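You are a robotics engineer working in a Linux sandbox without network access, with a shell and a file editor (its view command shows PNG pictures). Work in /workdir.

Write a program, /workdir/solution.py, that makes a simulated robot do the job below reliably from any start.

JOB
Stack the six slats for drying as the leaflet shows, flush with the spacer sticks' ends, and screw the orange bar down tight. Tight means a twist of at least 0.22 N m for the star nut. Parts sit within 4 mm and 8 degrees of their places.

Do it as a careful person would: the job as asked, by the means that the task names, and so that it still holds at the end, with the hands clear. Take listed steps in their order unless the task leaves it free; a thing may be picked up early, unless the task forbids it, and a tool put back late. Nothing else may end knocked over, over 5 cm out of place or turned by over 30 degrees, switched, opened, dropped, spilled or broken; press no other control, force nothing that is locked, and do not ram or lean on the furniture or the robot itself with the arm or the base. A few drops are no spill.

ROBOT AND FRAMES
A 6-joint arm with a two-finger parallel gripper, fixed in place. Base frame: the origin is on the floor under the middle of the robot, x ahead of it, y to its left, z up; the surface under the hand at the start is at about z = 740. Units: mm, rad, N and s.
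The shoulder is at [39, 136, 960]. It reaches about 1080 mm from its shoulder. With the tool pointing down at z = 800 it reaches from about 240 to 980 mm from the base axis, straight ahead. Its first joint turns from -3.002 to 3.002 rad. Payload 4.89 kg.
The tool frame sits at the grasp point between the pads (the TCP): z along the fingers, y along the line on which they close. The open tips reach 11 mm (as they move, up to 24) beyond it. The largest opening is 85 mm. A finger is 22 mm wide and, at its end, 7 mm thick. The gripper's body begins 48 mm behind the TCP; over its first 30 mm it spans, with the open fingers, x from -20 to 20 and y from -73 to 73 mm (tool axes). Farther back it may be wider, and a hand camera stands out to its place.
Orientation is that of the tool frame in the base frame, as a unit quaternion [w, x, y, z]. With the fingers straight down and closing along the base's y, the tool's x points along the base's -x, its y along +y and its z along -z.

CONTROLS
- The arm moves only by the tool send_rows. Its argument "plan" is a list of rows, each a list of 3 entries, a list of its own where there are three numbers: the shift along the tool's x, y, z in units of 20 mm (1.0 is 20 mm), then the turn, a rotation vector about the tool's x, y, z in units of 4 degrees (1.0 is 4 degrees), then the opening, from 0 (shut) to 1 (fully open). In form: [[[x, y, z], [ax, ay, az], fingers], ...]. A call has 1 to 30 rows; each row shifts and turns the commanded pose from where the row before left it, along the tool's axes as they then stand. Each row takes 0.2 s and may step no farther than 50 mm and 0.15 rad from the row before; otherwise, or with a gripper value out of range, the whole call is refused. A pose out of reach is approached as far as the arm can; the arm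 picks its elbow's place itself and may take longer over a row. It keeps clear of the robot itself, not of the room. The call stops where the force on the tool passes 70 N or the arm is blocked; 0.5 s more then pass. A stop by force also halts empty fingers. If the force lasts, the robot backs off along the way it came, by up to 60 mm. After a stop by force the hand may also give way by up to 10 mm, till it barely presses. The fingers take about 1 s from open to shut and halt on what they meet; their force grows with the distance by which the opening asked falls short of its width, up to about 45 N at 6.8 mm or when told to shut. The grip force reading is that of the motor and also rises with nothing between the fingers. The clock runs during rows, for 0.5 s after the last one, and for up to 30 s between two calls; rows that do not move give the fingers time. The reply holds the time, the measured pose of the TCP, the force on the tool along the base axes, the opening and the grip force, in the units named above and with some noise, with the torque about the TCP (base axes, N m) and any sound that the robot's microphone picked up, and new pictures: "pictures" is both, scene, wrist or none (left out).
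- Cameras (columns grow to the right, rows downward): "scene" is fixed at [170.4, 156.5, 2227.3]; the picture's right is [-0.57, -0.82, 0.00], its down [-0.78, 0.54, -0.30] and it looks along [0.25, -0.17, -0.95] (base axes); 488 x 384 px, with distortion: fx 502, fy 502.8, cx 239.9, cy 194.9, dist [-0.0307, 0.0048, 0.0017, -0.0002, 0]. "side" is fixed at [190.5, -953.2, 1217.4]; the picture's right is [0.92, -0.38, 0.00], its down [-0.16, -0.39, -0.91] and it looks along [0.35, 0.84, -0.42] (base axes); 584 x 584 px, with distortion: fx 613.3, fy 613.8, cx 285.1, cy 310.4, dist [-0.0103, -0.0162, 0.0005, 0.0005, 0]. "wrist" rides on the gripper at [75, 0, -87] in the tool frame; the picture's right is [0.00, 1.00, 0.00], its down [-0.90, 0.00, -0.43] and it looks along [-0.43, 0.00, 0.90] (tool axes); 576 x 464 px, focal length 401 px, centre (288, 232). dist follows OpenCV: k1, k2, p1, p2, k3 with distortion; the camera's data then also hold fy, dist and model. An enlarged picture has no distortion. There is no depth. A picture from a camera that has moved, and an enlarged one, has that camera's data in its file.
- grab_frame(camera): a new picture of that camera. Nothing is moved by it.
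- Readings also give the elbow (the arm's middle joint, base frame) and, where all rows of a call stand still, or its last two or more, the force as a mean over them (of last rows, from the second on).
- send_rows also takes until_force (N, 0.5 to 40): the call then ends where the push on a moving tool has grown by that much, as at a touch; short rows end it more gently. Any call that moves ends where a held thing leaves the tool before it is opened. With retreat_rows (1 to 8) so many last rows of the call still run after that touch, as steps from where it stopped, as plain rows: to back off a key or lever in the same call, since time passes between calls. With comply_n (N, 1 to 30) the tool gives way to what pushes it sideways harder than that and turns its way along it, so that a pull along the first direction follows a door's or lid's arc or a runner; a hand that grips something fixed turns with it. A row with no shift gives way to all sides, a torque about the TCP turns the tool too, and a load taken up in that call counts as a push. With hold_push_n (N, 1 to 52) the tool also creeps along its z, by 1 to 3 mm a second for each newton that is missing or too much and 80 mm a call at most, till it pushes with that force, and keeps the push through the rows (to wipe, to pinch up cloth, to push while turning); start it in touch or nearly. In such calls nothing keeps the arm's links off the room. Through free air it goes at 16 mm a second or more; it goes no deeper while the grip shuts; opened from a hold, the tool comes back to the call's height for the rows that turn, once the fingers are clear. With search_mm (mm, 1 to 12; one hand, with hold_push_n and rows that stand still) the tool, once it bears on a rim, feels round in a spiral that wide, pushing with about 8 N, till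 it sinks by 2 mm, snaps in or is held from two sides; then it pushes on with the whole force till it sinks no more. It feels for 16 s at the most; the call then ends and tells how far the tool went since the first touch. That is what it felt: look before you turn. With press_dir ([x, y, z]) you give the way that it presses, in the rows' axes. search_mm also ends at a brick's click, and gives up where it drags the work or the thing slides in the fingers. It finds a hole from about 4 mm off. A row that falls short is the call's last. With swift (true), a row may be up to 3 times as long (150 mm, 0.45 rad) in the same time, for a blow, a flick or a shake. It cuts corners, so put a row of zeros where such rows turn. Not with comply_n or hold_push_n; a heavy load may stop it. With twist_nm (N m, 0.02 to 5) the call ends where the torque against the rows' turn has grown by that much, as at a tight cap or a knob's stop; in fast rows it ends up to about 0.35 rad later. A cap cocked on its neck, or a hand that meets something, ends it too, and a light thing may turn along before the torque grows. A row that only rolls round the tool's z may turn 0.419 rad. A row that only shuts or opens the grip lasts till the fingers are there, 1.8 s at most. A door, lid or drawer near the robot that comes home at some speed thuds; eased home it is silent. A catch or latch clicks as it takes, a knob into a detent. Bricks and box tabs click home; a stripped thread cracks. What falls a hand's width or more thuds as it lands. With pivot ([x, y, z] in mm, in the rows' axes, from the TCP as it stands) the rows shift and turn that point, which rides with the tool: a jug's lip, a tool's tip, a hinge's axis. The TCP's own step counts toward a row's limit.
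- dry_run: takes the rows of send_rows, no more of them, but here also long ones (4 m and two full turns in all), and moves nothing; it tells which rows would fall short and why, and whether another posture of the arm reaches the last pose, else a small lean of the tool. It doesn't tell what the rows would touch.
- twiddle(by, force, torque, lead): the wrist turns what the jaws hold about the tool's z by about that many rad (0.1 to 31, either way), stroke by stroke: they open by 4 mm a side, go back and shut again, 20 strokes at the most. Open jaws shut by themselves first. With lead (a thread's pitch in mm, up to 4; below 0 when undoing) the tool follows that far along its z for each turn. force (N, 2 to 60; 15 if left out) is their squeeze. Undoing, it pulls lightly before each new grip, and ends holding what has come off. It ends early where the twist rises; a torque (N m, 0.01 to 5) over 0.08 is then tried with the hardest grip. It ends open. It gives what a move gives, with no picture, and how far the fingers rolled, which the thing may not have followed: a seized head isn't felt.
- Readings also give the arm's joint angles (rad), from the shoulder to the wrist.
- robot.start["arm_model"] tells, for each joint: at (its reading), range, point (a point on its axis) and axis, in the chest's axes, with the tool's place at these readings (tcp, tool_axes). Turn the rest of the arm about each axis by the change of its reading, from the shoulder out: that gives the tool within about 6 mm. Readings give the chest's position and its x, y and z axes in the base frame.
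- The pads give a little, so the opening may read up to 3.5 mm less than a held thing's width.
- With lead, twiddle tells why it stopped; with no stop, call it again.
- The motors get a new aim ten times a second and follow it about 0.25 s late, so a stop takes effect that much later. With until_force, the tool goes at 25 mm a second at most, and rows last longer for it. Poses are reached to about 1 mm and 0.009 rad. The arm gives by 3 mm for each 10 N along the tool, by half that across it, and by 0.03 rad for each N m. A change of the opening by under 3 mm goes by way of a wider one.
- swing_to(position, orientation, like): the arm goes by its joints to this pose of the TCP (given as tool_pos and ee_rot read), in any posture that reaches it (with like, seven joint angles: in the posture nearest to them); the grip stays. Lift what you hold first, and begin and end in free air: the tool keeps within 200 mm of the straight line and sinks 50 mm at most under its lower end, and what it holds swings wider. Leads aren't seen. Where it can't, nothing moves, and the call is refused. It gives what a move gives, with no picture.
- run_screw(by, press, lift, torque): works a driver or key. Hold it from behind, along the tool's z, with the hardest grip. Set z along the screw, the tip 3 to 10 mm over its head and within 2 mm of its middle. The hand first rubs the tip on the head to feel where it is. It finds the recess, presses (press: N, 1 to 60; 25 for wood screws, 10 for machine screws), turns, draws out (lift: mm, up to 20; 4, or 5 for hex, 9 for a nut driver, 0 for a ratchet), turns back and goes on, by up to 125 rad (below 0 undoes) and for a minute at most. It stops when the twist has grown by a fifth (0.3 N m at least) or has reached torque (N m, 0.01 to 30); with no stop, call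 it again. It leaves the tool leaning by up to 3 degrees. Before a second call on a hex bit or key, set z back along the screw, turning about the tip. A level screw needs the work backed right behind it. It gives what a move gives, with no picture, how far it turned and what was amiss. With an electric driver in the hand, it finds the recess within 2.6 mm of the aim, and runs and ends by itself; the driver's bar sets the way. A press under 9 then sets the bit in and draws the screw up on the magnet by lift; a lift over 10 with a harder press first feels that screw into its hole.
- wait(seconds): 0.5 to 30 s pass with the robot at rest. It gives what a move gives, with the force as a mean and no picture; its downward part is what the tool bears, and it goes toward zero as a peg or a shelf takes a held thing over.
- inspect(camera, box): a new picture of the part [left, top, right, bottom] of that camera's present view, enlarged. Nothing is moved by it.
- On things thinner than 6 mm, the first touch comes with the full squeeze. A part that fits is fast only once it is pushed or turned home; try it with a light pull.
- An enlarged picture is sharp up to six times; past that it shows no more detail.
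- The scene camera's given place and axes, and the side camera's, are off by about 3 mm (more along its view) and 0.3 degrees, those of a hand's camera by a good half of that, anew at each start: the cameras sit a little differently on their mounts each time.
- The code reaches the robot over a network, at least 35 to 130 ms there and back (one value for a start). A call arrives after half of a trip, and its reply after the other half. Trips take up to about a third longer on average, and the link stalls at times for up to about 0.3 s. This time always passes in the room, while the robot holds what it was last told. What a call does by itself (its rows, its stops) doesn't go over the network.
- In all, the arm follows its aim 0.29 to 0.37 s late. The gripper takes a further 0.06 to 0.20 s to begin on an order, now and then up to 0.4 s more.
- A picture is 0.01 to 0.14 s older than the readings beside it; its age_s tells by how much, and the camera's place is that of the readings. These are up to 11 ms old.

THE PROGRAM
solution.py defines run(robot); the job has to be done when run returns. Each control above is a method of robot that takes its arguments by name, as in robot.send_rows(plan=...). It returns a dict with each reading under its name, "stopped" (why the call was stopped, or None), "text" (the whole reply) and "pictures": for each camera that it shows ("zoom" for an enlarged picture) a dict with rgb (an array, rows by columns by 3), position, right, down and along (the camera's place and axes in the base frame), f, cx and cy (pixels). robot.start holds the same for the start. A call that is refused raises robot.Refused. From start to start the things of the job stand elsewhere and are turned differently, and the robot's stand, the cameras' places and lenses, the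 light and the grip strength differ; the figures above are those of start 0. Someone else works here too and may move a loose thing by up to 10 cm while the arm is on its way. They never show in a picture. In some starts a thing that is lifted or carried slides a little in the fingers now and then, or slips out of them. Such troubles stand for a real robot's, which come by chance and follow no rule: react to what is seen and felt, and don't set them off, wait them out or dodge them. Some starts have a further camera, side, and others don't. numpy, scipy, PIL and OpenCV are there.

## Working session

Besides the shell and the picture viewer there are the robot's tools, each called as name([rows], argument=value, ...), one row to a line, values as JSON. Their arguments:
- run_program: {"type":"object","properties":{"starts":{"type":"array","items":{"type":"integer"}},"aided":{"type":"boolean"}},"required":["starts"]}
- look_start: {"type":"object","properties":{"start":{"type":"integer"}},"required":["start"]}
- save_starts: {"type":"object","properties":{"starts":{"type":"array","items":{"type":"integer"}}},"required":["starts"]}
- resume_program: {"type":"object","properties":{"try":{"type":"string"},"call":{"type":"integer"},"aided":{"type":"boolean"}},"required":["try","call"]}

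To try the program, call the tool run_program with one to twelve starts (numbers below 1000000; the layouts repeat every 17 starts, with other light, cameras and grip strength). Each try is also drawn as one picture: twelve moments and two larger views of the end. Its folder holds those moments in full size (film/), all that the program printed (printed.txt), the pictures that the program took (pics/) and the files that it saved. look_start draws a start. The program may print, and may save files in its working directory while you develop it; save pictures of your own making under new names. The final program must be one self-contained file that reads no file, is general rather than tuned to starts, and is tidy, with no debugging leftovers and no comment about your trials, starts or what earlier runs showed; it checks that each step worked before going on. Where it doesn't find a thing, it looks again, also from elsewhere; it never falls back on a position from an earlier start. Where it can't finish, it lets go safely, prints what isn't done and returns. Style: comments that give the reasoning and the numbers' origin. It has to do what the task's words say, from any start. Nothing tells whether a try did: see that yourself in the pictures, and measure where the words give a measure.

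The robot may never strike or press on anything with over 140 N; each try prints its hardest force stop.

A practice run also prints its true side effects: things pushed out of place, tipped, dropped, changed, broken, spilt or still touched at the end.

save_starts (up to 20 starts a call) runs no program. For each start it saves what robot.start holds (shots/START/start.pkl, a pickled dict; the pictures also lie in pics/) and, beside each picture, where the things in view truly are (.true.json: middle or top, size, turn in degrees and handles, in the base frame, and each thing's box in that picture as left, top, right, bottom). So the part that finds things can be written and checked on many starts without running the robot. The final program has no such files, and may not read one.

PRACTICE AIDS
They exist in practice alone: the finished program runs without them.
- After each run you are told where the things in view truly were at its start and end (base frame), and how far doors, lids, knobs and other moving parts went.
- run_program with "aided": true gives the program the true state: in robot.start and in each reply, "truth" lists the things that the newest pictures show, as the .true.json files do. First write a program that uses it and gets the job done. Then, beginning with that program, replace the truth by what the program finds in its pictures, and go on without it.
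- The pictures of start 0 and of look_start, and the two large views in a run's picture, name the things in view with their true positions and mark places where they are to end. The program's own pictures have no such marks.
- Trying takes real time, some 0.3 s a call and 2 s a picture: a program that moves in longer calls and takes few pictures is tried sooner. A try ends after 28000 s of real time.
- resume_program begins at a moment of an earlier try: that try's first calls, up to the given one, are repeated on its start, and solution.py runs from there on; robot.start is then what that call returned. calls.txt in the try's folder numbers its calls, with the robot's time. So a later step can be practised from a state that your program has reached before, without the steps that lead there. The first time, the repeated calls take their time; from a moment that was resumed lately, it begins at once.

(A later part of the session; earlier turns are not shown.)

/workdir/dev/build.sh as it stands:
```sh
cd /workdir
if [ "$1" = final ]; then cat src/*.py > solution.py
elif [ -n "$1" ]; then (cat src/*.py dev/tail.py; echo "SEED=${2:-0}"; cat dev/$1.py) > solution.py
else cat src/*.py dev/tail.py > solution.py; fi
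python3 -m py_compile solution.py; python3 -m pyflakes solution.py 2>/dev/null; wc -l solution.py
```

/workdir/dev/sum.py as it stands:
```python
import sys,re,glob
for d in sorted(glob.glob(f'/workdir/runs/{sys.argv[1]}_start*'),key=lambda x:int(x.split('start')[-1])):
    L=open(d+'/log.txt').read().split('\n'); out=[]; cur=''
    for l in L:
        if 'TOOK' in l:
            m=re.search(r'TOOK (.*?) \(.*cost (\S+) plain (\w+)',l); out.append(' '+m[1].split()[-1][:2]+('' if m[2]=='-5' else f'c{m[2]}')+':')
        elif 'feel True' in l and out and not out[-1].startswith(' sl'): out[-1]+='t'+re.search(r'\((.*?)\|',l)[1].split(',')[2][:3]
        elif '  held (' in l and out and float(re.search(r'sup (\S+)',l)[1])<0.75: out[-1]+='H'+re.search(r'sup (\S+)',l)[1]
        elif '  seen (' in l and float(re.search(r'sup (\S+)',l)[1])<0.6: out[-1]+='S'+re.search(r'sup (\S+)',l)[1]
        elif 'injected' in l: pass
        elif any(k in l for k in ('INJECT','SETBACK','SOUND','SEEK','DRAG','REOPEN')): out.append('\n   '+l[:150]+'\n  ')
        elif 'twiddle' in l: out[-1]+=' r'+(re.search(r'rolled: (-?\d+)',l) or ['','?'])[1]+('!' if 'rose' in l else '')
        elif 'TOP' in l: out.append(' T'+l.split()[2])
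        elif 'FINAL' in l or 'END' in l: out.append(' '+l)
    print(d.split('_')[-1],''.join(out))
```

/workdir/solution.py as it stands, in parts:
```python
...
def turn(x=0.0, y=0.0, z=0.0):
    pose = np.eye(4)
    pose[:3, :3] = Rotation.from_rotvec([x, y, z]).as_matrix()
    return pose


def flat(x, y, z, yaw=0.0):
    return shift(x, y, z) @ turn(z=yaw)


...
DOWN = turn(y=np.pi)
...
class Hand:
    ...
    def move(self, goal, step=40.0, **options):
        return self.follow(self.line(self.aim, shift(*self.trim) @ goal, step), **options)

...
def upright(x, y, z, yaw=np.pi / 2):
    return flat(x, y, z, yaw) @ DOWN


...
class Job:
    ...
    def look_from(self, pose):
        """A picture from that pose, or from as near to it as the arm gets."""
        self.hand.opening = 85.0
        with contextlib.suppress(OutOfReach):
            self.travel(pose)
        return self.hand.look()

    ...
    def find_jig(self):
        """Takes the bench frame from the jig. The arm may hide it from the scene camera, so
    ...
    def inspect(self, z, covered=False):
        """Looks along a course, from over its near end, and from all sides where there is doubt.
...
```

```bash
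cd /workdir; python3 dev/sum.py 021; grep -h MEM runs/021_*/log.txt
```

```text
start34  sl: sl: st: st:t862t841t779 sl: sl: stc39:t739 st:t839t808 stc43:t740 st:t808 sl: slc11:H0.74
   [727] SETBACK in take the fingers met something at the press bar call 358 (-13.6,-155.1,768.6|[   6.  -179.9   -0. ])
   bac3:t836t836 T0.2 T0.3 nu:H0.65t861 r17 r15 r4! nu:t857 r18 r15 r4! r0! T-0.1 r0! T-0.4 [1358] END [1358] FINAL n 13 xy,z,yaw [1.4 1.  1.1]
start35  sl: sl: st:t839 st:t779 sl: sl: st:t839t807
   [491] SETBACK in take the fingers did not close on the spacer stick call 241 (-220.0,144.3,766.7|[ 10.1 179.6   0.1])
   stc49:t740 st:t839t837t808 slc-3:H0.73 slc5: ba:t861t840t836t836 T0.2 T0.1 nu:t864 r18 r15 r5! nuc49:t739 nu:H0.73t856 r17 r15 r2! r0! T-0.7 r0! T0.1 [1377] END [1377] FINAL n 13 xy,z,yaw [1.5 1.  0.9]
start37  sl: sl: st:
   [282] SETBACK in take the spacer stick is not where it was call 126 (-332.3,72.9,940.4|[127.3 127.2   0.1])
   st:t779 sl: sl: stc38:t739 st:t862t808 stc63:t739 st:t840t808 sl: sl: ba:t837t837 T0.1 T0.3 nu:t855 r14 r15 r9! nu:H0.65t863 r18 r15 r2! r0! T-0.7 r0! T-0.1 [1435] END [1435] FINAL n 13 xy,z,yaw [1.9 1.  0. ]
start38 
   [86] SETBACK in take the fingers met something at the slat call 32 (498.4,-14.2,773.7|[ 104.  -146.8    0.1])
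   sl: sl:H0.74 st: st:
   [346] SETBACK in place stopped in row 12: the held thing left the tool call 151 (-122.4,96.4,908.2|[-129.3  124.9    0.3])
   st:t780 sl: sl:
   [562] SETBACK in place stopped in row 14: the held thing left the tool call 249 (-136.0,-81.4,909.3|[  86.2 -157.8    0.1])
   sl: st:t807 st:t839t807 sl:
   [820] SETBACK in place stopped in row 8: the held thing left the tool call 370 (553.8,4.7,870.7|[ 103.4 -147.2    0.1])
   sl: slc0: ba:t839t837t837 T0.2 T0.0 nuc38:t739 nu:t856 r17 r15 r3! nu:t856 r18 r15 r3! r0! T-0.1 r0! T-0.5 [1644] END [1644] FINAL n 13 xy,z,yaw [1.5 1.  1.2]
start39 
   [110] SEEK star nut True (173.6,-244.4,740.0|[ 0.   0.  -2.1]) 0.93 truth-est [ 0.2 -0.4  0. ] yaw 0.1 tilt 0 call 34
  
   [133] SETBACK in take the fingers met something at the slat call 42 (182.4,-50.4,773.5|[-110.5  141.8   -0.4])
   sl: sl: st: st:t778 sl: sl: stc38:t740 st:t808 stc100:t742 st:t841t841t810t808 sl: sl: ba:t862t842t839t839t836t836 T0.3 T0.1 nu:t862 r17 r15 r5! nuc70:t739 nu:t856 r18 r15 r3! r0! T-0.3 r0! T-0.4 [1481] END [1481] FINAL n 13 xy,z,yaw [1.7 1.  1. ]
start40  sl: sl: st: st:t780t780 sl:
   [330] SETBACK in place stopped in row 19: the held thing left the tool call 147 (93.1,8.6,910.5|[-25.2 178.1  -0.3])
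  
   [433] SEEK slat True (181.6,-5.4,743.5|[ 5.7  4.4 68.4]) 0.96 truth-est [ 0.1 -0.1  0. ] yaw 0.6 tilt 174 call 181
   slc0: sl: st:t808 stc30:t739 st:t808 sl: slc8: ba:t838t836t836 T0.1 T0.3 nu:t865 r17 r15 r5! nu:t856 r18 r15 r3! r0! T-0.5 r0! T-0.5 [1439] END [1439] FINAL n 13 xy,z,yaw [1.6 1.  0.9]
[1358] MEM 206 cpu 48
[1377] MEM 223 cpu 50
[1435] MEM 220 cpu 49
[1644] MEM 219 cpu 71
[1481] MEM 314 cpu 64
[1439] MEM 414 cpu 81
```

View /workdir/runs/021_start38/film.png

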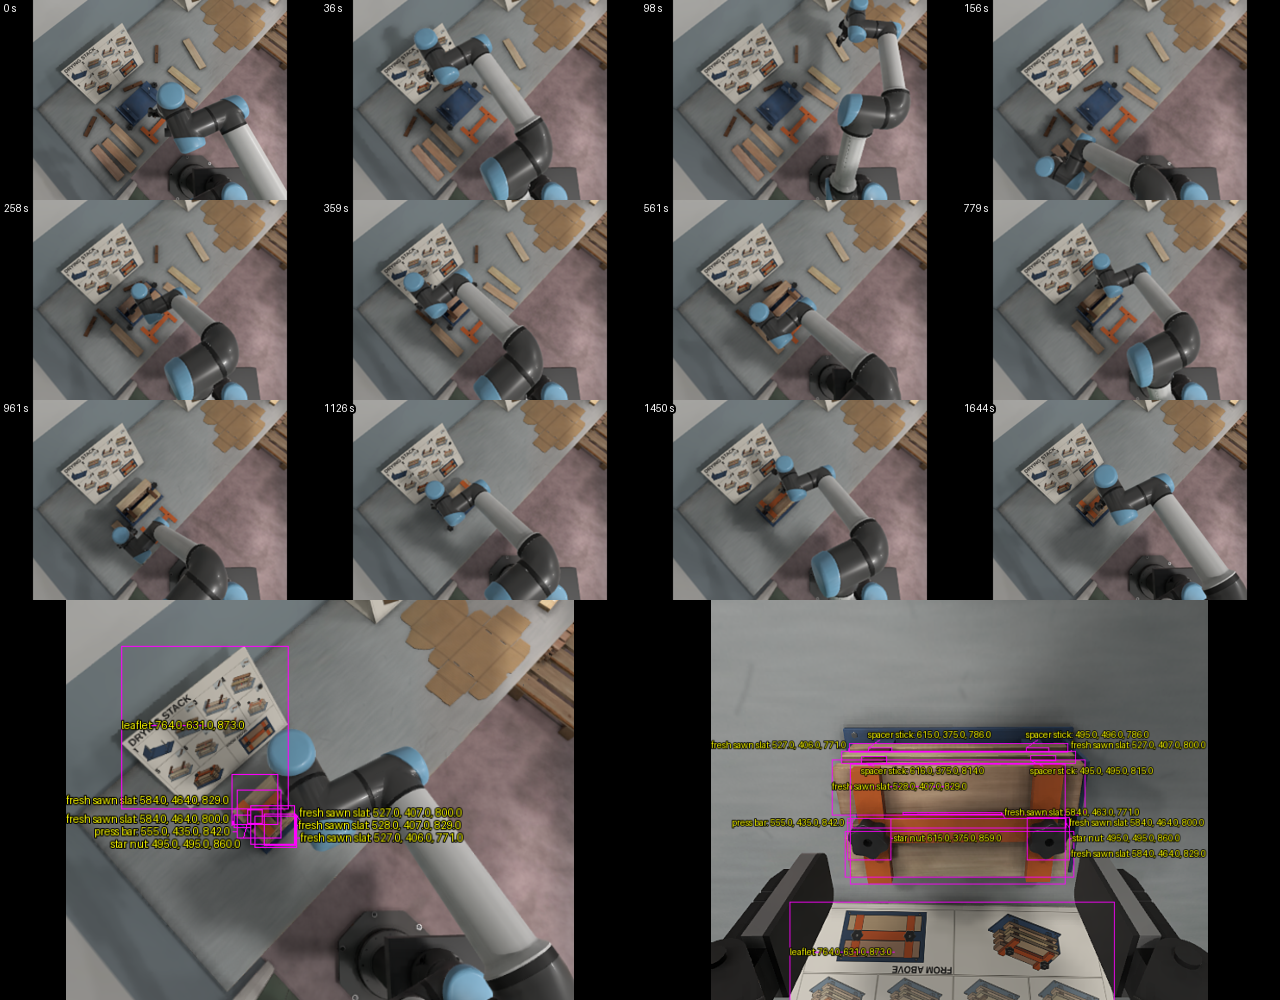

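```bash
cd /workdir; cat dev/stress.py; python3 - <<'E'
import glob,pickle,numpy as np,json
for f in sorted(glob.glob('/workdir/shots/*/start.pkl'),key=lambda x:int(x.split('/')[-2])):
    s=pickle.load(open(f,'rb')); m=s['arm_model']
    print(f.split('/')[-2],s['chest position'],s['tool_pos'],[j['point'] for j in (m['joints'] if 'joints' in m else [])][:2], list(s['pictures']))
print(json.dumps(m)[:900])
E
```

```text
# ======== development only: lets parts fall in mid-carry, to exercise the recovery
_S={'n':0,'kinds':{}}
_otravel=Job.travel
def _travel(s,goal):
    h=s.hand
    if 'rng' not in _S: _S['rng']=np.random.default_rng(len(_REC[0][2]['pictures']['wrist']['rgb'])%100000+SEED)
    rng=_S['rng']
    if s.held and _S.pop('fresh',0) and _S['n']<4 and _S['kinds'].get(s.held.kind,0)<2 and rng.random()<{SLAT:.12,STICK:.25,BAR:.4,NUT:.6}[s.held.kind]:
        _S['n']+=1; _S['kinds'][s.held.kind]=_S['kinds'].get(s.held.kind,0)+1
        up,above=s.rising(),h.within_reach(s.aloft(goal)); rest=s.route(up[-1],above); k=int(rng.integers(1,len(rest)+1))
        h.trim=np.zeros(3); h.follow(up+rest[:k]); h.opening=85.; h.follow(rest[k:k+2],still=1); h.opening=0.; h.follow([],still=6)
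        _log('INJECT',s.held.kind.name,_six(h.pose)); raise Setback('injected')
    _otravel(s,goal)
Job.travel=_travel
_wrap(Job,'take',lambda s,r,*a:_S.update(fresh=r.plain))
0 [-0.1, 0.2, 960.1] [521.0, 206.8, 1049.1] [] ['scene', 'wrist', 'side']
1 [0.1, 0.1, 959.8] [432.1, 437.7, 1039.4] [] ['scene', 'wrist', 'side']
2 [-0.2, 0.0, 960.1] [216.5, -385.9, 1099.3] [] ['scene', 'wrist', 'side']
3 [0.0, 0.0, 960.2] [45.8, 445.3, 1124.0] [] ['scene', 'wrist', 'side']
4 [0.1, 0.0, 960.0] [403.8, 476.6, 1111.8] [] ['scene', 'wrist', 'side']
5 [-0.0, 0.0, 959.8] [548.0, -117.7, 1120.0] [] ['scene', 'wrist', 'side']
6 [0.1, 0.0, 959.8] [122.4, 458.0, 1044.6] [] ['scene', 'wrist', 'side']
7 [0.1, -0.0, 959.9] [522.1, 204.0, 1086.6] [] ['scene', 'wrist', 'side']
8 [0.0, 0.1, 960.1] [264.7, 547.7, 1076.6] [] ['scene', 'wrist', 'side']
9 [-0.0, -0.0, 960.3] [611.9, 107.6, 1071.6] [] ['scene', 'wrist', 'side']
10 [0.1, 0.0, 959.9] [69.9, 547.1, 1120.1] [] ['scene', 'wrist', 'side']
11 [0.0, -0.1, 960.1] [232.0, 379.2, 1083.2] [] ['scene', 'wrist', 'side']
12 [-0.1, -0.2, 960.0] [535.6, 164.4, 1081.5] [] ['scene', 'wrist', 'side']
13 [0.1, -0.1, 959.8] [517.4, 162.9, 1074.4] [] ['scene', 'wrist', 'side']
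14 [0.2, -0.0, 959.9] [553.7, -85.8, 1098.9] [] ['scene', 'wrist', 'side']
15 [-0.1, 0.0, 960.1] [204.0, -517.2, 1053.2] [] ['scene', 'wrist', 'side']
16 [0.2, -0.0, 959.9] [203.8, 491.2, 1059.1] [] ['scene', 'wrist', 'side']
{"at": [1.02102, 0.02583, 0.0, 1.76016, 1.78582, 1.5708, 1.02084], "range": [[-2.96706, 2.96706], [-1.65806, 1.95477], [0.0, 0.0], [0.03491, 2.86234], [-1.15192, 4.76475], [-2.96706, 2.96706], [-3.05433, 3.05433]], "point": [[60.0, 0.0, 0.0], [-57.7, 72.1, 0.0], [-57.7, 72.1, 0.0], [59.7, 13.0, 424.9], [259.9, 339.5, 341.2], [151.6, 405.9, 341.2], [203.8, 491.1, 241.2]], "axis": [[0.0, 0.0, 1.0], [-0.8526, 0.5226, 0.0], [0.0, 0.0, 0.0], [-0.8526, 0.5226, 0.0], [0.8526, -0.5226, 0.0], [-0.5226, -0.8526, 0.0], [-0.0001, 0.0, -1.0]], "slides": [false, false, false, false, false, false, false], "tcp": [203.8, 491.1, 99.1], "tool_axes": [[-1.0, 0.0, 0.0001], [0.0, 1.0, 0.0], [-0.0001, 0.0, -1.0]]}
```

View /workdir/start0/pics/000_side.png

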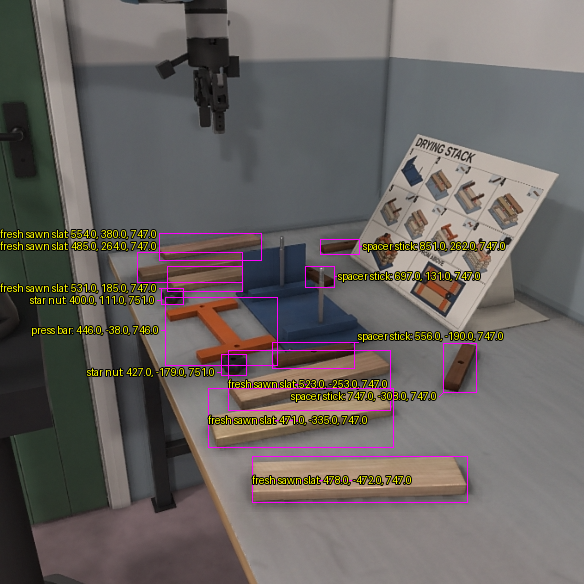

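```bash
cd /workdir; ls dev/*.png pics runs/00[0-9]*/pics/*zoom*.png 2>/dev/null | head -40; python3 - <<'E'
import glob,re,numpy as np
X=[]
for f in glob.glob('/workdir/runs/0[12]*/log.txt'):
    if int(f.split('/')[-2][:3])<16: continue
    for l in open(f):
        m=re.search(r'seen \((\S+?),(\S+?),(\S+?)\|.*truth-est \[(.*?)\]',l)
        if m and float(m[3]) in (764,793,822):
            e=[float(v) for v in m[4].split()]; X.append((float(m[1])+e[0],abs(float(m[2])+e[1])-40))
X=np.array(X); print(len(X)); print(np.percentile(X,[0,1,5,25,50,75,95,99,100],axis=0).round(1).T)
E
```

```text
dev/a.png
dev/b.png
dev/m_scene0.png
dev/m_scene1.png
dev/m_side0.png
dev/m_side1.png
dev/m_wrist0.png
dev/m_wrist1.png

pics:
414
[[-1.3 -1.  -0.8 -0.2  0.2  0.5  1.1  1.9 13.8]
 [-1.8 -1.5 -1.  -0.4  0.1  0.5  1.1  1.5  2.5]]
```

```bash
cd /workdir; (cat src/*.py; cat <<'E'

def run(robot):
    job=Job(robot); job.find_jig()
    job.look_from(upright(0,-20,1060)@turn(y=np.radians(0)))
    job.hand.move(flat(0,0,1050,np.pi/2)@turn(y=-np.radians(50))@DOWN)
    r=robot.grab_frame(camera='wrist')
    cv2.imwrite('w.png',r['pictures']['wrist']['rgb'][:,:,::-1])
    for i,b in enumerate(([0,0,300,240],[276,0,576,240],[0,110,300,350],[276,110,576,350],[100,200,476,464])):
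        r=robot.inspect(camera='wrist',box=b)
        cv2.imwrite(f'z{i}.png',r['pictures']['zoom']['rgb'][:,:,::-1])
E
) > solution.py
```

```text
(no output)
```

run_program(starts=[0], aided=true)

```text
start 0: the program ran to its end; ended at 21 s after 14 calls; force stops 0; side effects: none; picture: runs/022_start0/film.png
truly, at the start (base frame, mm): fresh sawn slat middle [531.0, 185.0, 747.0], turned 3.0 degrees; fresh sawn slat middle [523.0, -253.0, 747.0], turned 2.0 degrees; spacer stick middle [697.0, 131.0, 747.0], turned -78.0 degrees; spacer stick middle [747.0, -308.0, 747.0], turned -139.0 degrees; fresh sawn slat middle [485.0, 264.0, 747.0], turned 3.0 degrees; fresh sawn slat middle [471.0, -335.0, 747.0], turned -6.0 degrees; spacer stick middle [851.0, 262.0, 747.0], turned 2.0 degrees; spacer stick middle [556.0, -190.0, 747.0], turned -4.0 degrees; fresh sawn slat middle [554.0, 380.0, 747.0], turned 5.0 degrees; fresh sawn slat middle [478.0, -472.0, 747.0], turned -20.0 degrees; press bar middle [446.0, -38.0, 746.0], turned -86.0 degrees; star nut middle [400.0, 111.0, 751.0], turned 38.0 degrees; star nut middle [427.0, -179.0, 751.0], turned 95.0 degrees
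truly, at the end (base frame, mm): fresh sawn slat middle [531.0, 185.0, 747.0], turned 3.0 degrees; fresh sawn slat middle [523.0, -253.0, 747.0], turned 2.0 degrees; spacer stick middle [697.0, 131.0, 747.0], turned -78.0 degrees; spacer stick middle [747.0, -308.0, 747.0], turned -139.0 degrees; fresh sawn slat middle [485.0, 264.0, 747.0], turned 3.0 degrees; fresh sawn slat middle [471.0, -335.0, 747.0], turned -6.0 degrees; spacer stick middle [851.0, 262.0, 747.0], turned 2.0 degrees; spacer stick middle [556.0, -190.0, 747.0], turned -4.0 degrees; fresh sawn slat middle [554.0, 380.0, 747.0], turned 5.0 degrees; fresh sawn slat middle [478.0, -472.0, 747.0], turned -20.0 degrees; press bar middle [446.0, -38.0, 746.0], turned -86.0 degrees; star nut middle [400.0, 111.0, 751.0], turned 38.0 degrees; star nut middle [427.0, -179.0, 751.0], turned 95.0 degrees; leaflet middle [916.0, -12.0, 873.0], turned -92.0 degrees
```

```bash
cd /workdir; sh dev/build.sh; cd runs/022_start0; python3 -c "
import cv2,numpy as np
ims=[cv2.resize(cv2.imread(f),(750,600)) for f in ('w.png','z2.png','z3.png','z4.png')]
cv2.imwrite('/tmp/m.png',np.vstack([np.hstack(ims[:2]),np.hstack(ims[2:])])[::-1,::-1])"
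```

```text
1966 solution.py
```

View /tmp/m.png

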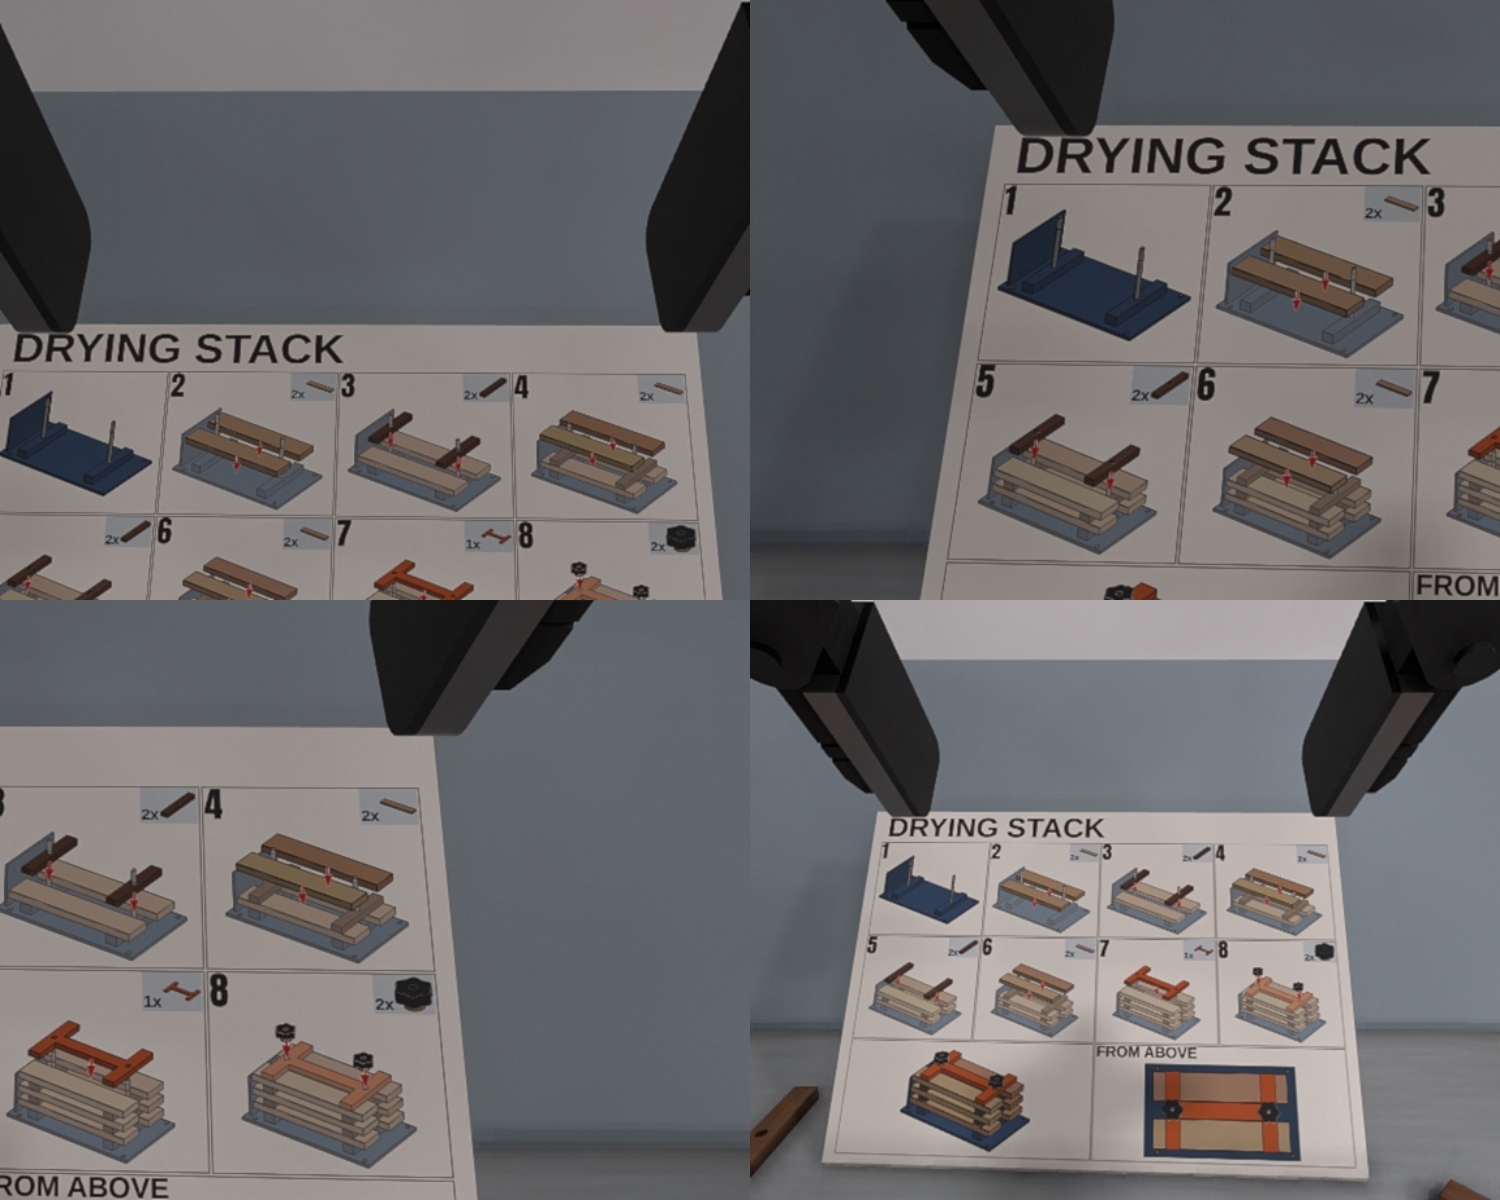

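```bash
cd /workdir; (cat src/*.py; cat <<'E'

def run(robot):
    job=Job(robot); job.find_jig()
    job.look_from(upright(0,-20,1060)@turn(y=np.radians(0)))
    job.hand.move(flat(0,0,1050,np.pi/2)@turn(y=-np.radians(50))@DOWN)
    r=robot.inspect(camera='wrist',box=[140,15,285,120])
    cv2.imwrite('z.png',r['pictures']['zoom']['rgb'][::-1,::-1,::-1])
E
) > solution.py
```

```text
(no output)
```

run_program(starts=[0], aided=true)

```text
start 0: the program ran to its end; ended at 21 s after 9 calls; force stops 0; side effects: none; picture: runs/023_start0/film.png
truly, at the start (base frame, mm): fresh sawn slat middle [531.0, 185.0, 747.0], turned 3.0 degrees; fresh sawn slat middle [523.0, -253.0, 747.0], turned 2.0 degrees; spacer stick middle [697.0, 131.0, 747.0], turned -78.0 degrees; spacer stick middle [747.0, -308.0, 747.0], turned -139.0 degrees; fresh sawn slat middle [485.0, 264.0, 747.0], turned 3.0 degrees; fresh sawn slat middle [471.0, -335.0, 747.0], turned -6.0 degrees; spacer stick middle [851.0, 262.0, 747.0], turned 2.0 degrees; spacer stick middle [556.0, -190.0, 747.0], turned -4.0 degrees; fresh sawn slat middle [554.0, 380.0, 747.0], turned 5.0 degrees; fresh sawn slat middle [478.0, -472.0, 747.0], turned -20.0 degrees; press bar middle [446.0, -38.0, 746.0], turned -86.0 degrees; star nut middle [400.0, 111.0, 751.0], turned 38.0 degrees; star nut middle [427.0, -179.0, 751.0], turned 95.0 degrees
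truly, at the end (base frame, mm): fresh sawn slat middle [531.0, 185.0, 747.0], turned 3.0 degrees; fresh sawn slat middle [523.0, -253.0, 747.0], turned 2.0 degrees; spacer stick middle [697.0, 131.0, 747.0], turned -78.0 degrees; spacer stick middle [747.0, -308.0, 747.0], turned -139.0 degrees; fresh sawn slat middle [485.0, 264.0, 747.0], turned 3.0 degrees; fresh sawn slat middle [471.0, -335.0, 747.0], turned -6.0 degrees; spacer stick middle [851.0, 262.0, 747.0], turned 2.0 degrees; spacer stick middle [556.0, -190.0, 747.0], turned -4.0 degrees; fresh sawn slat middle [554.0, 380.0, 747.0], turned 5.0 degrees; fresh sawn slat middle [478.0, -472.0, 747.0], turned -20.0 degrees; press bar middle [446.0, -38.0, 746.0], turned -86.0 degrees; star nut middle [400.0, 111.0, 751.0], turned 38.0 degrees; star nut middle [427.0, -179.0, 751.0], turned 95.0 degrees; leaflet middle [916.0, -12.0, 873.0], turned -92.0 degrees
```

```bash
cd /workdir; sh dev/build.sh; ls runs/023_start0
```

```text
1966 solution.py
calls.txt
film
film.png
pics
printed.txt
solution.py
z.png
```

View /workdir/runs/023_start0/z.png

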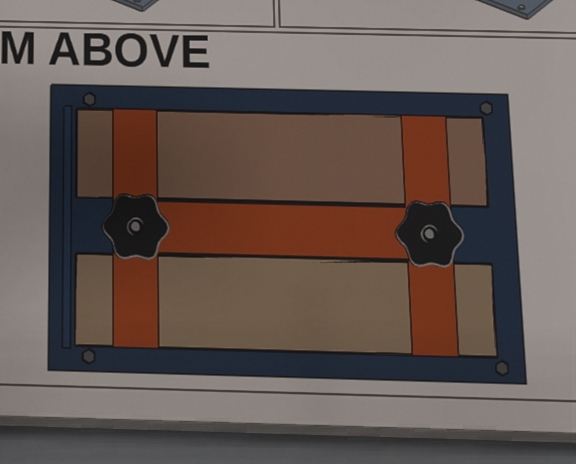

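```bash
cd /workdir; sh dev/build.sh stress 3
```

```text
1983 solution.py
```

run_program(starts=[41,42,43,44,45,46], aided=true)

```text
start 41: the program ran to its end; ended at 2327 s after 870 calls; force stops 0; side effects: none; picture: runs/024_start41/film.png
truly, at the start (base frame, mm): fresh sawn slat middle [361.0, 476.0, 747.0], turned 48.0 degrees; fresh sawn slat middle [643.0, 167.0, 747.0], turned 44.0 degrees; spacer stick middle [488.0, 595.0, 747.0], turned -48.0 degrees; spacer stick middle [815.0, 352.0, 747.0], turned -71.0 degrees; fresh sawn slat middle [298.0, 553.0, 747.0], turned 46.0 degrees; fresh sawn slat middle [706.0, 107.0, 747.0], turned -140.0 degrees; spacer stick middle [635.0, 557.0, 747.0], turned -56.0 degrees; spacer stick middle [924.0, 263.0, 747.0], turned 82.0 degrees; fresh sawn slat middle [285.0, 665.0, 747.0], turned 36.0 degrees; fresh sawn slat middle [827.0, 43.0, 747.0], turned 29.0 degrees; press bar middle [466.0, 279.0, 746.0], turned -44.0 degrees; star nut middle [381.0, 401.0, 751.0], turned -44.0 degrees; star nut middle [537.0, 160.0, 751.0], turned 53.0 degrees; workshop door lever middle [-94.0, 432.0, 1021.0], turned to -0.0 degrees (shut 0.0, open 40.0)
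truly, at the end (base frame, mm): fresh sawn slat middle [617.0, 427.0, 829.0], turned -45.0 degrees; fresh sawn slat middle [561.0, 370.0, 800.0], turned -45.0 degrees; spacer stick middle [651.0, 340.0, 815.0], turned -135.0 degrees; spacer stick middle [650.0, 339.0, 786.0], turned -135.0 degrees; fresh sawn slat middle [561.0, 370.0, 829.0], turned -45.0 degrees; fresh sawn slat middle [561.0, 370.0, 771.0], turned 135.0 degrees; spacer stick middle [531.0, 459.0, 814.0], turned -135.0 degrees; spacer stick middle [531.0, 460.0, 786.0], turned -135.0 degrees; fresh sawn slat middle [619.0, 428.0, 771.0], turned -45.0 degrees; fresh sawn slat middle [618.0, 428.0, 800.0], turned -45.0 degrees; press bar middle [589.0, 400.0, 842.0], turned -45.0 degrees; star nut middle [530.0, 460.0, 859.0], turned -163.0 degrees; star nut middle [651.0, 339.0, 860.0], turned -154.0 degrees
truly, parts that move: workshop door lever turns from 0 (shut) to 40 (open) degrees: -0 at the start, -0 to -0 on the way, -0 at the end; brown mailer left inner wall turns from 90 (shut) to 0 (open) degrees: 0 at the start, 0 to 0 on the way, 0 at the end; brown mailer left wall top turns from 90 (shut) to 0 (open) degrees: 0 at the start, 0 to 0 on the way, 0 at the end; brown mailer left lid wing turns from 90 (shut) to 0 (open) degrees: 0 at the start, 0 to 0 on the way, 0 at the end; brown mailer left front ear turns from 90 (shut) to 0 (open) degrees: -0 at the start, -0 to -0 on the way, -0 at the end; brown mailer left outer wall turns from 90 (shut) to 0 (open) degrees: 0 at the start, 0 to 0 on the way, 0 at the end
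Trying again: injected.
Trying again: the spacer stick is not where it was.
Trying again: injected.
Trying again: injected.
Trying again: injected.
Done: the slats are stacked and both star nuts are tight.

start 42: the program ran to its end; ended at 2494 s after 878 calls; force stops 0; side effects: none; picture: runs/024_start42/film.png
truly, at the start (base frame, mm): fresh sawn slat middle [328.0, 413.0, 747.0], turned 52.0 degrees; fresh sawn slat middle [645.0, 140.0, 747.0], turned 43.0 degrees; spacer stick middle [501.0, 564.0, 747.0], turned 43.0 degrees; spacer stick middle [906.0, 186.0, 747.0], turned -171.0 degrees; fresh sawn slat middle [306.0, 526.0, 747.0], turned 40.0 degrees; fresh sawn slat middle [691.0, 80.0, 747.0], turned 46.0 degrees; spacer stick middle [439.0, 739.0, 747.0], turned 26.0 degrees; spacer stick middle [913.0, 364.0, 747.0], turned -123.0 degrees; fresh sawn slat middle [228.0, 566.0, 747.0], turned 43.0 degrees; fresh sawn slat middle [821.0, -57.0, 747.0], turned 10.0 degrees; press bar middle [434.0, 254.0, 746.0], turned -54.0 degrees; star nut middle [213.0, 668.0, 751.0], turned -43.0 degrees; star nut middle [662.0, 419.0, 751.0], turned -38.0 degrees
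truly, at the end (base frame, mm): fresh sawn slat middle [584.0, 393.0, 771.0], turned -45.0 degrees; fresh sawn slat middle [528.0, 336.0, 829.0], turned -45.0 degrees; spacer stick middle [615.0, 305.0, 786.0], turned 44.0 degrees; spacer stick middle [495.0, 425.0, 786.0], turned -135.0 degrees; fresh sawn slat middle [584.0, 393.0, 800.0], turned -45.0 degrees; fresh sawn slat middle [528.0, 336.0, 800.0], turned -45.0 degrees; spacer stick middle [496.0, 424.0, 814.0], turned 45.0 degrees; spacer stick middle [615.0, 304.0, 815.0], turned 45.0 degrees; fresh sawn slat middle [528.0, 336.0, 771.0], turned -45.0 degrees; fresh sawn slat middle [584.0, 392.0, 829.0], turned -45.0 degrees; press bar middle [555.0, 365.0, 842.0], turned 135.0 degrees; star nut middle [615.0, 304.0, 859.0], turned -64.0 degrees; star nut middle [495.0, 424.0, 859.0], turned -157.0 degrees; leaflet middle [724.0, 598.0, 873.0], turned -45.0 degrees
truly, parts that move: workshop door lever turns from 0 (shut) to 40 (open) degrees: -0 at the start, -0 to -0 on the way, -0 at the end; brown mailer left inner wall turns from 90 (shut) to 0 (open) degrees: 0 at the start, 0 to 0 on the way, 0 at the end; brown mailer left wall top turns from 90 (shut) to 0 (open) degrees: 0 at the start, 0 to 0 on the way, 0 at the end; brown mailer left lid wing turns from 90 (shut) to 0 (open) degrees: 0 at the start, 0 to 0 on the way, 0 at the end; brown mailer left back ear turns from 90 (shut) to 0 (open) degrees: 0 at the start, 0 to 0 on the way, 0 at the end; brown mailer left outer wall turns from 90 (shut) to 0 (open) degrees: 0 at the start, 0 to 0 on the way, 0 at the end; brown mailer left front ear turns from 90 (shut) to 0 (open) degrees: -0 at the start, -0 to -0 on the way, -0 at the end
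Trying again: injected.
Trying again: injected.
Trying again: injected.
Trying again: injected.
Done: the slats are stacked and both star nuts are tight.

start 43: the program ran to its end; ended at 2967 s after 1063 calls; force stops 0; side effects: none; picture: runs/024_start43/film.png
truly, at the start (base frame, mm): fresh sawn slat middle [548.0, 83.0, 747.0], turned 4.0 degrees; fresh sawn slat middle [518.0, -309.0, 747.0], turned 2.0 degrees; spacer stick middle [704.0, 194.0, 747.0], turned -93.0 degrees; spacer stick middle [738.0, -229.0, 747.0], turned -108.0 degrees; fresh sawn slat middle [519.0, 197.0, 747.0], turned 1.0 degrees; fresh sawn slat middle [545.0, -382.0, 747.0], turned 1.0 degrees; spacer stick middle [813.0, 282.0, 747.0], turned 4.0 degrees; spacer stick middle [746.0, -377.0, 747.0], turned -87.0 degrees; fresh sawn slat middle [593.0, 319.0, 747.0], turned 170.0 degrees; fresh sawn slat middle [581.0, -497.0, 747.0], turned -12.0 degrees; press bar middle [483.0, -87.0, 746.0], turned -95.0 degrees; star nut middle [762.0, 75.0, 751.0], turned 8.0 degrees; star nut middle [567.0, -232.0, 751.0], turned -174.0 degrees
truly, at the end (base frame, mm): fresh sawn slat middle [690.0, -85.0, 771.0], turned -90.0 degrees; fresh sawn slat middle [610.0, -85.0, 800.0], turned -91.0 degrees; spacer stick middle [651.0, -170.0, 814.0], turned 180.0 degrees; spacer stick middle [651.0, 0.0, 786.0], turned -1.0 degrees; fresh sawn slat middle [610.0, -85.0, 771.0], turned -90.0 degrees; fresh sawn slat middle [691.0, -85.0, 829.0], turned -91.0 degrees; spacer stick middle [650.0, -171.0, 786.0], turned 0.0 degrees; spacer stick middle [651.0, -1.0, 815.0], turned 180.0 degrees; fresh sawn slat middle [611.0, -85.0, 829.0], turned 90.0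 degrees; fresh sawn slat middle [690.0, -85.0, 800.0], turned -90.0 degrees; press bar middle [649.0, -86.0, 842.0], turned 90.0 degrees; star nut middle [650.0, 0.0, 859.0], turned 158.0 degrees; star nut middle [650.0, -170.0, 859.0], turned -175.0 degrees; leaflet middle [932.0, -34.0, 873.0], turned -92.0 degrees
truly, parts that move: workshop door lever turns from 0 (shut) to 40 (open) degrees: -0 at the start, -0 to -0 on the way, -0 at the end; brown mailer left inner wall turns from 90 (shut) to 0 (open) degrees: 0 at the start, 0 to 0 on the way, 0 at the end; brown mailer left wall top turns from 90 (shut) to 0 (open) degrees: 0 at the start, 0 to 0 on the way, 0 at the end; brown mailer left front ear turns from 90 (shut) to 0 (open) degrees: -0 at the start, -0 to -0 on the way, -0 at the end; brown mailer left outer wall turns from 90 (shut) to 0 (open) degrees: 0 at the start, 0 to 0 on the way, 0 at the end
Trying again: stopped in row 8: the held thing left the tool.
Trying again: the fingers met something at the spacer stick.
Trying again: injected.
Trying again: injected.
Trying again: injected.
Trying again: injected.
Trying again: stopped in row 8: the held thing left the tool.
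Done: the slats are stacked and both star nuts are tight.

start 44: the program ran to its end; ended at 1526 s after 551 calls; force stops 0; side effects: none; picture: runs/024_start44/film.png
truly, at the start (base frame, mm): fresh sawn slat middle [381.0, 624.0, 747.0], turned 47.0 degrees; fresh sawn slat middle [661.0, 311.0, 747.0], turned 42.0 degrees; spacer stick middle [443.0, 820.0, 747.0], turned -46.0 degrees; spacer stick middle [844.0, 446.0, 747.0], turned -52.0 degrees; fresh sawn slat middle [304.0, 668.0, 747.0], turned 39.0 degrees; fresh sawn slat middle [728.0, 235.0, 747.0], turned -132.0 degrees; spacer stick middle [519.0, 893.0, 747.0], turned -179.0 degrees; spacer stick middle [988.0, 335.0, 747.0], turned -121.0 degrees; fresh sawn slat middle [215.0, 757.0, 747.0], turned 40.0 degrees; fresh sawn slat middle [829.0, 111.0, 747.0], turned 95.0 degrees; press bar middle [470.0, 421.0, 746.0], turned -45.0 degrees; star nut middle [378.0, 514.0, 751.0], turned 41.0 degrees; star nut middle [611.0, 362.0, 751.0], turned 69.0 degrees
truly, at the end (base frame, mm): fresh sawn slat middle [562.0, 512.0, 800.0], turned -45.0 degrees; fresh sawn slat middle [562.0, 513.0, 771.0], turned -45.0 degrees; spacer stick middle [651.0, 481.0, 786.0], turned 45.0 degrees; spacer stick middle [531.0, 601.0, 786.0], turned -135.0 degrees; fresh sawn slat middle [618.0, 570.0, 771.0], turned -45.0 degrees; fresh sawn slat middle [617.0, 568.0, 829.0], turned 136.0 degrees; spacer stick middle [651.0, 481.0, 815.0], turned -135.0 degrees; spacer stick middle [530.0, 601.0, 814.0], turned -135.0 degrees; fresh sawn slat middle [562.0, 511.0, 829.0], turned -45.0 degrees; fresh sawn slat middle [619.0, 569.0, 800.0], turned -45.0 degrees; press bar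 middle [590.0, 541.0, 842.0], turned -45.0 degrees; star nut middle [530.0, 601.0, 859.0], turned -83.0 degrees; star nut middle [650.0, 481.0, 860.0], turned 2.0 degrees
truly, parts that move: workshop door lever turns from 0 (shut) to 40 (open) degrees: -0 at the start, -0 to -0 on the way, -0 at the end; brown mailer left inner wall turns from 90 (shut) to 0 (open) degrees: 0 at the start, 0 to 0 on the way, 0 at the end; brown mailer left wall top turns from 90 (shut) to 0 (open) degrees: 0 at the start, 0 to 0 on the way, 0 at the end; brown mailer left front ear turns from 90 (shut) to 0 (open) degrees: -0 at the start, -0 to -0 on the way, -0 at the end; brown mailer left outer wall turns from 90 (shut) to 0 (open) degrees: 0 at the start, 0 to 0 on the way, 0 at the end; brown mailer left lid wing turns from 90 (shut) to 0 (open) degrees: 0 at the start, 0 to 0 on the way, 0 at the end; brown mailer left back ear turns from 90 (shut) to 0 (open) degrees: 0 at the start, 0 to 0 on the way, 0 at the end
Trying again: the spacer stick is not where it was.
Trying again: injected.
Done: the slats are stacked and both star nuts are tight.

start 45: the program ran to its end; ended at 2767 s after 1006 calls; force stops 0; side effects: none; picture: runs/024_start45/film.png
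truly, at the start (base frame, mm): fresh sawn slat middle [366.0, 484.0, 747.0], turned 65.0 degrees; fresh sawn slat middle [627.0, 220.0, 747.0], turned 39.0 degrees; spacer stick middle [537.0, 615.0, 747.0], turned -179.0 degrees; spacer stick middle [790.0, 272.0, 747.0], turned -47.0 degrees; fresh sawn slat middle [278.0, 589.0, 747.0], turned 50.0 degrees; fresh sawn slat middle [677.0, 151.0, 747.0], turned 43.0 degrees; spacer stick middle [486.0, 751.0, 747.0], turned 44.0 degrees; spacer stick middle [880.0, 374.0, 747.0], turned 38.0 degrees; fresh sawn slat middle [370.0, 829.0, 747.0], turned 48.0 degrees; fresh sawn slat middle [739.0, 85.0, 747.0], turned 50.0 degrees; press bar middle [460.0, 293.0, 746.0], turned -53.0 degrees; star nut middle [151.0, 608.0, 751.0], turned -63.0 degrees; star nut middle [791.0, 29.0, 751.0], turned 83.0 degrees
truly, at the end (base frame, mm): fresh sawn slat middle [526.0, 405.0, 829.0], turned -45.0 degrees; fresh sawn slat middle [583.0, 463.0, 800.0], turned -45.0 degrees; spacer stick middle [615.0, 376.0, 786.0], turned -135.0 degrees; spacer stick middle [496.0, 495.0, 786.0], turned 45.0 degrees; fresh sawn slat middle [526.0, 407.0, 771.0], turned -45.0 degrees; fresh sawn slat middle [527.0, 406.0, 800.0], turned -45.0 degrees; spacer stick middle [616.0, 375.0, 815.0], turned 45.0 degrees; spacer stick middle [495.0, 494.0, 814.0], turned -134.0 degrees; fresh sawn slat middle [582.0, 463.0, 829.0], turned -45.0 degrees; fresh sawn slat middle [582.0, 462.0, 771.0], turned -46.0 degrees; press bar middle [555.0, 435.0, 842.0], turned 135.0 degrees; star nut middle [495.0, 495.0, 859.0], turned -38.0 degrees; star nut middle [615.0, 375.0, 860.0], turned -168.0 degrees
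truly, parts that move: workshop door lever turns from 0 (shut) to 40 (open) degrees: -0 at the start, -0 to -0 on the way, -0 at the end; brown mailer left inner wall turns from 90 (shut) to 0 (open) degrees: 0 at the start, 0 to 0 on the way, 0 at the end; brown mailer left wall top turns from 90 (shut) to 0 (open) degrees: 0 at the start, 0 to 0 on the way, 0 at the end; brown mailer left outer wall turns from 90 (shut) to 0 (open) degrees: 0 at the start, 0 to 0 on the way, 0 at the end; brown mailer left front ear turns from 90 (shut) to 0 (open) degrees: -0 at the start, -0 to -0 on the way, -0 at the end
Trying again: injected.
Trying again: injected.
Trying again: injected.
Trying again: injected.
Trying again: the fingers met something at the spacer stick.
Trying again: the fingers met something at the spacer stick.
Trying again: the fingers did not close on the spacer stick.
Done: the slats are stacked and both star nuts are tight.

start 46: the program ran to its end; ended at 3457 s after 1220 calls; force stops 0; side effects: kiln knob on the floor; picture: runs/024_start46/film.png
truly, at the start (base frame, mm): fresh sawn slat middle [368.0, 554.0, 747.0], turned 44.0 degrees; fresh sawn slat middle [665.0, 237.0, 747.0], turned 46.0 degrees; spacer stick middle [441.0, 702.0, 747.0], turned -45.0 degrees; spacer stick middle [802.0, 370.0, 747.0], turned -46.0 degrees; fresh sawn slat middle [306.0, 606.0, 747.0], turned 47.0 degrees; fresh sawn slat middle [709.0, 169.0, 747.0], turned 49.0 degrees; spacer stick middle [523.0, 713.0, 747.0], turned -46.0 degrees; spacer stick middle [965.0, 427.0, 747.0], turned 44.0 degrees; fresh sawn slat middle [329.0, 794.0, 747.0], turned 28.0 degrees; fresh sawn slat middle [941.0, 203.0, 747.0], turned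 -149.0 degrees; press bar middle [465.0, 341.0, 746.0], turned 143.0 degrees; star nut middle [338.0, 417.0, 751.0], turned -46.0 degrees; star nut middle [557.0, 218.0, 751.0], turned 51.0 degrees
truly, at the end (base frame, mm): fresh sawn slat middle [562.0, 442.0, 800.0], turned -46.0 degrees; fresh sawn slat middle [563.0, 441.0, 771.0], turned -45.0 degrees; spacer stick middle [531.0, 530.0, 786.0], turned 45.0 degrees; spacer stick middle [651.0, 411.0, 786.0], turned 45.0 degrees; fresh sawn slat middle [619.0, 500.0, 829.0], turned 135.0 degrees; fresh sawn slat middle [620.0, 498.0, 800.0], turned -46.0 degrees; spacer stick middle [530.0, 530.0, 815.0], turned 45.0 degrees; spacer stick middle [650.0, 409.0, 815.0], turned -135.0 degrees; fresh sawn slat middle [563.0, 442.0, 829.0], turned -45.0 degrees; fresh sawn slat middle [621.0, 499.0, 771.0], turned 136.0 degrees; press bar middle [590.0, 470.0, 843.0], turned 135.0 degrees; star nut middle [530.0, 530.0, 860.0], turned 157.0 degrees; star nut middle [267.0, 79.0, 15.0], turned 138.0 degrees; leaflet middle [789.0, 709.0, 873.0], turned -49.0 degrees
truly, parts that move: workshop door lever turns from 0 (shut) to 40 (open) degrees: -0 at the start, -0 to -0 on the way, -0 at the end; brown mailer left inner wall turns from 90 (shut) to 0 (open) degrees: 0 at the start, 0 to 0 on the way, 0 at the end; brown mailer left wall top turns from 90 (shut) to 0 (open) degrees: 0 at the start, 0 to 0 on the way, 0 at the end; brown mailer left back ear turns from 90 (shut) to 0 (open) degrees: 0 at the start, 0 to 0 on the way, 0 at the end; brown mailer left front ear turns from 90 (shut) to 0 (open) degrees: -0 at the start, -0 to -0 on the way, -0 at the end
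Trying again: injected.
Trying again: the fingers did not close on the spacer stick.
Trying again: injected.
Trying again: injected.
Trying again: injected.
Trying again: no star nut is to be seen.
Trying again: no star nut is to be seen.
Trying again: no star nut is to be seen.
Trying again: no star nut is to be seen.
Trying again: no star nut is to be seen.
Trying again: no star nut is to be seen.
Not finished: no star nut is to be seen. Still to do: star nut.
```

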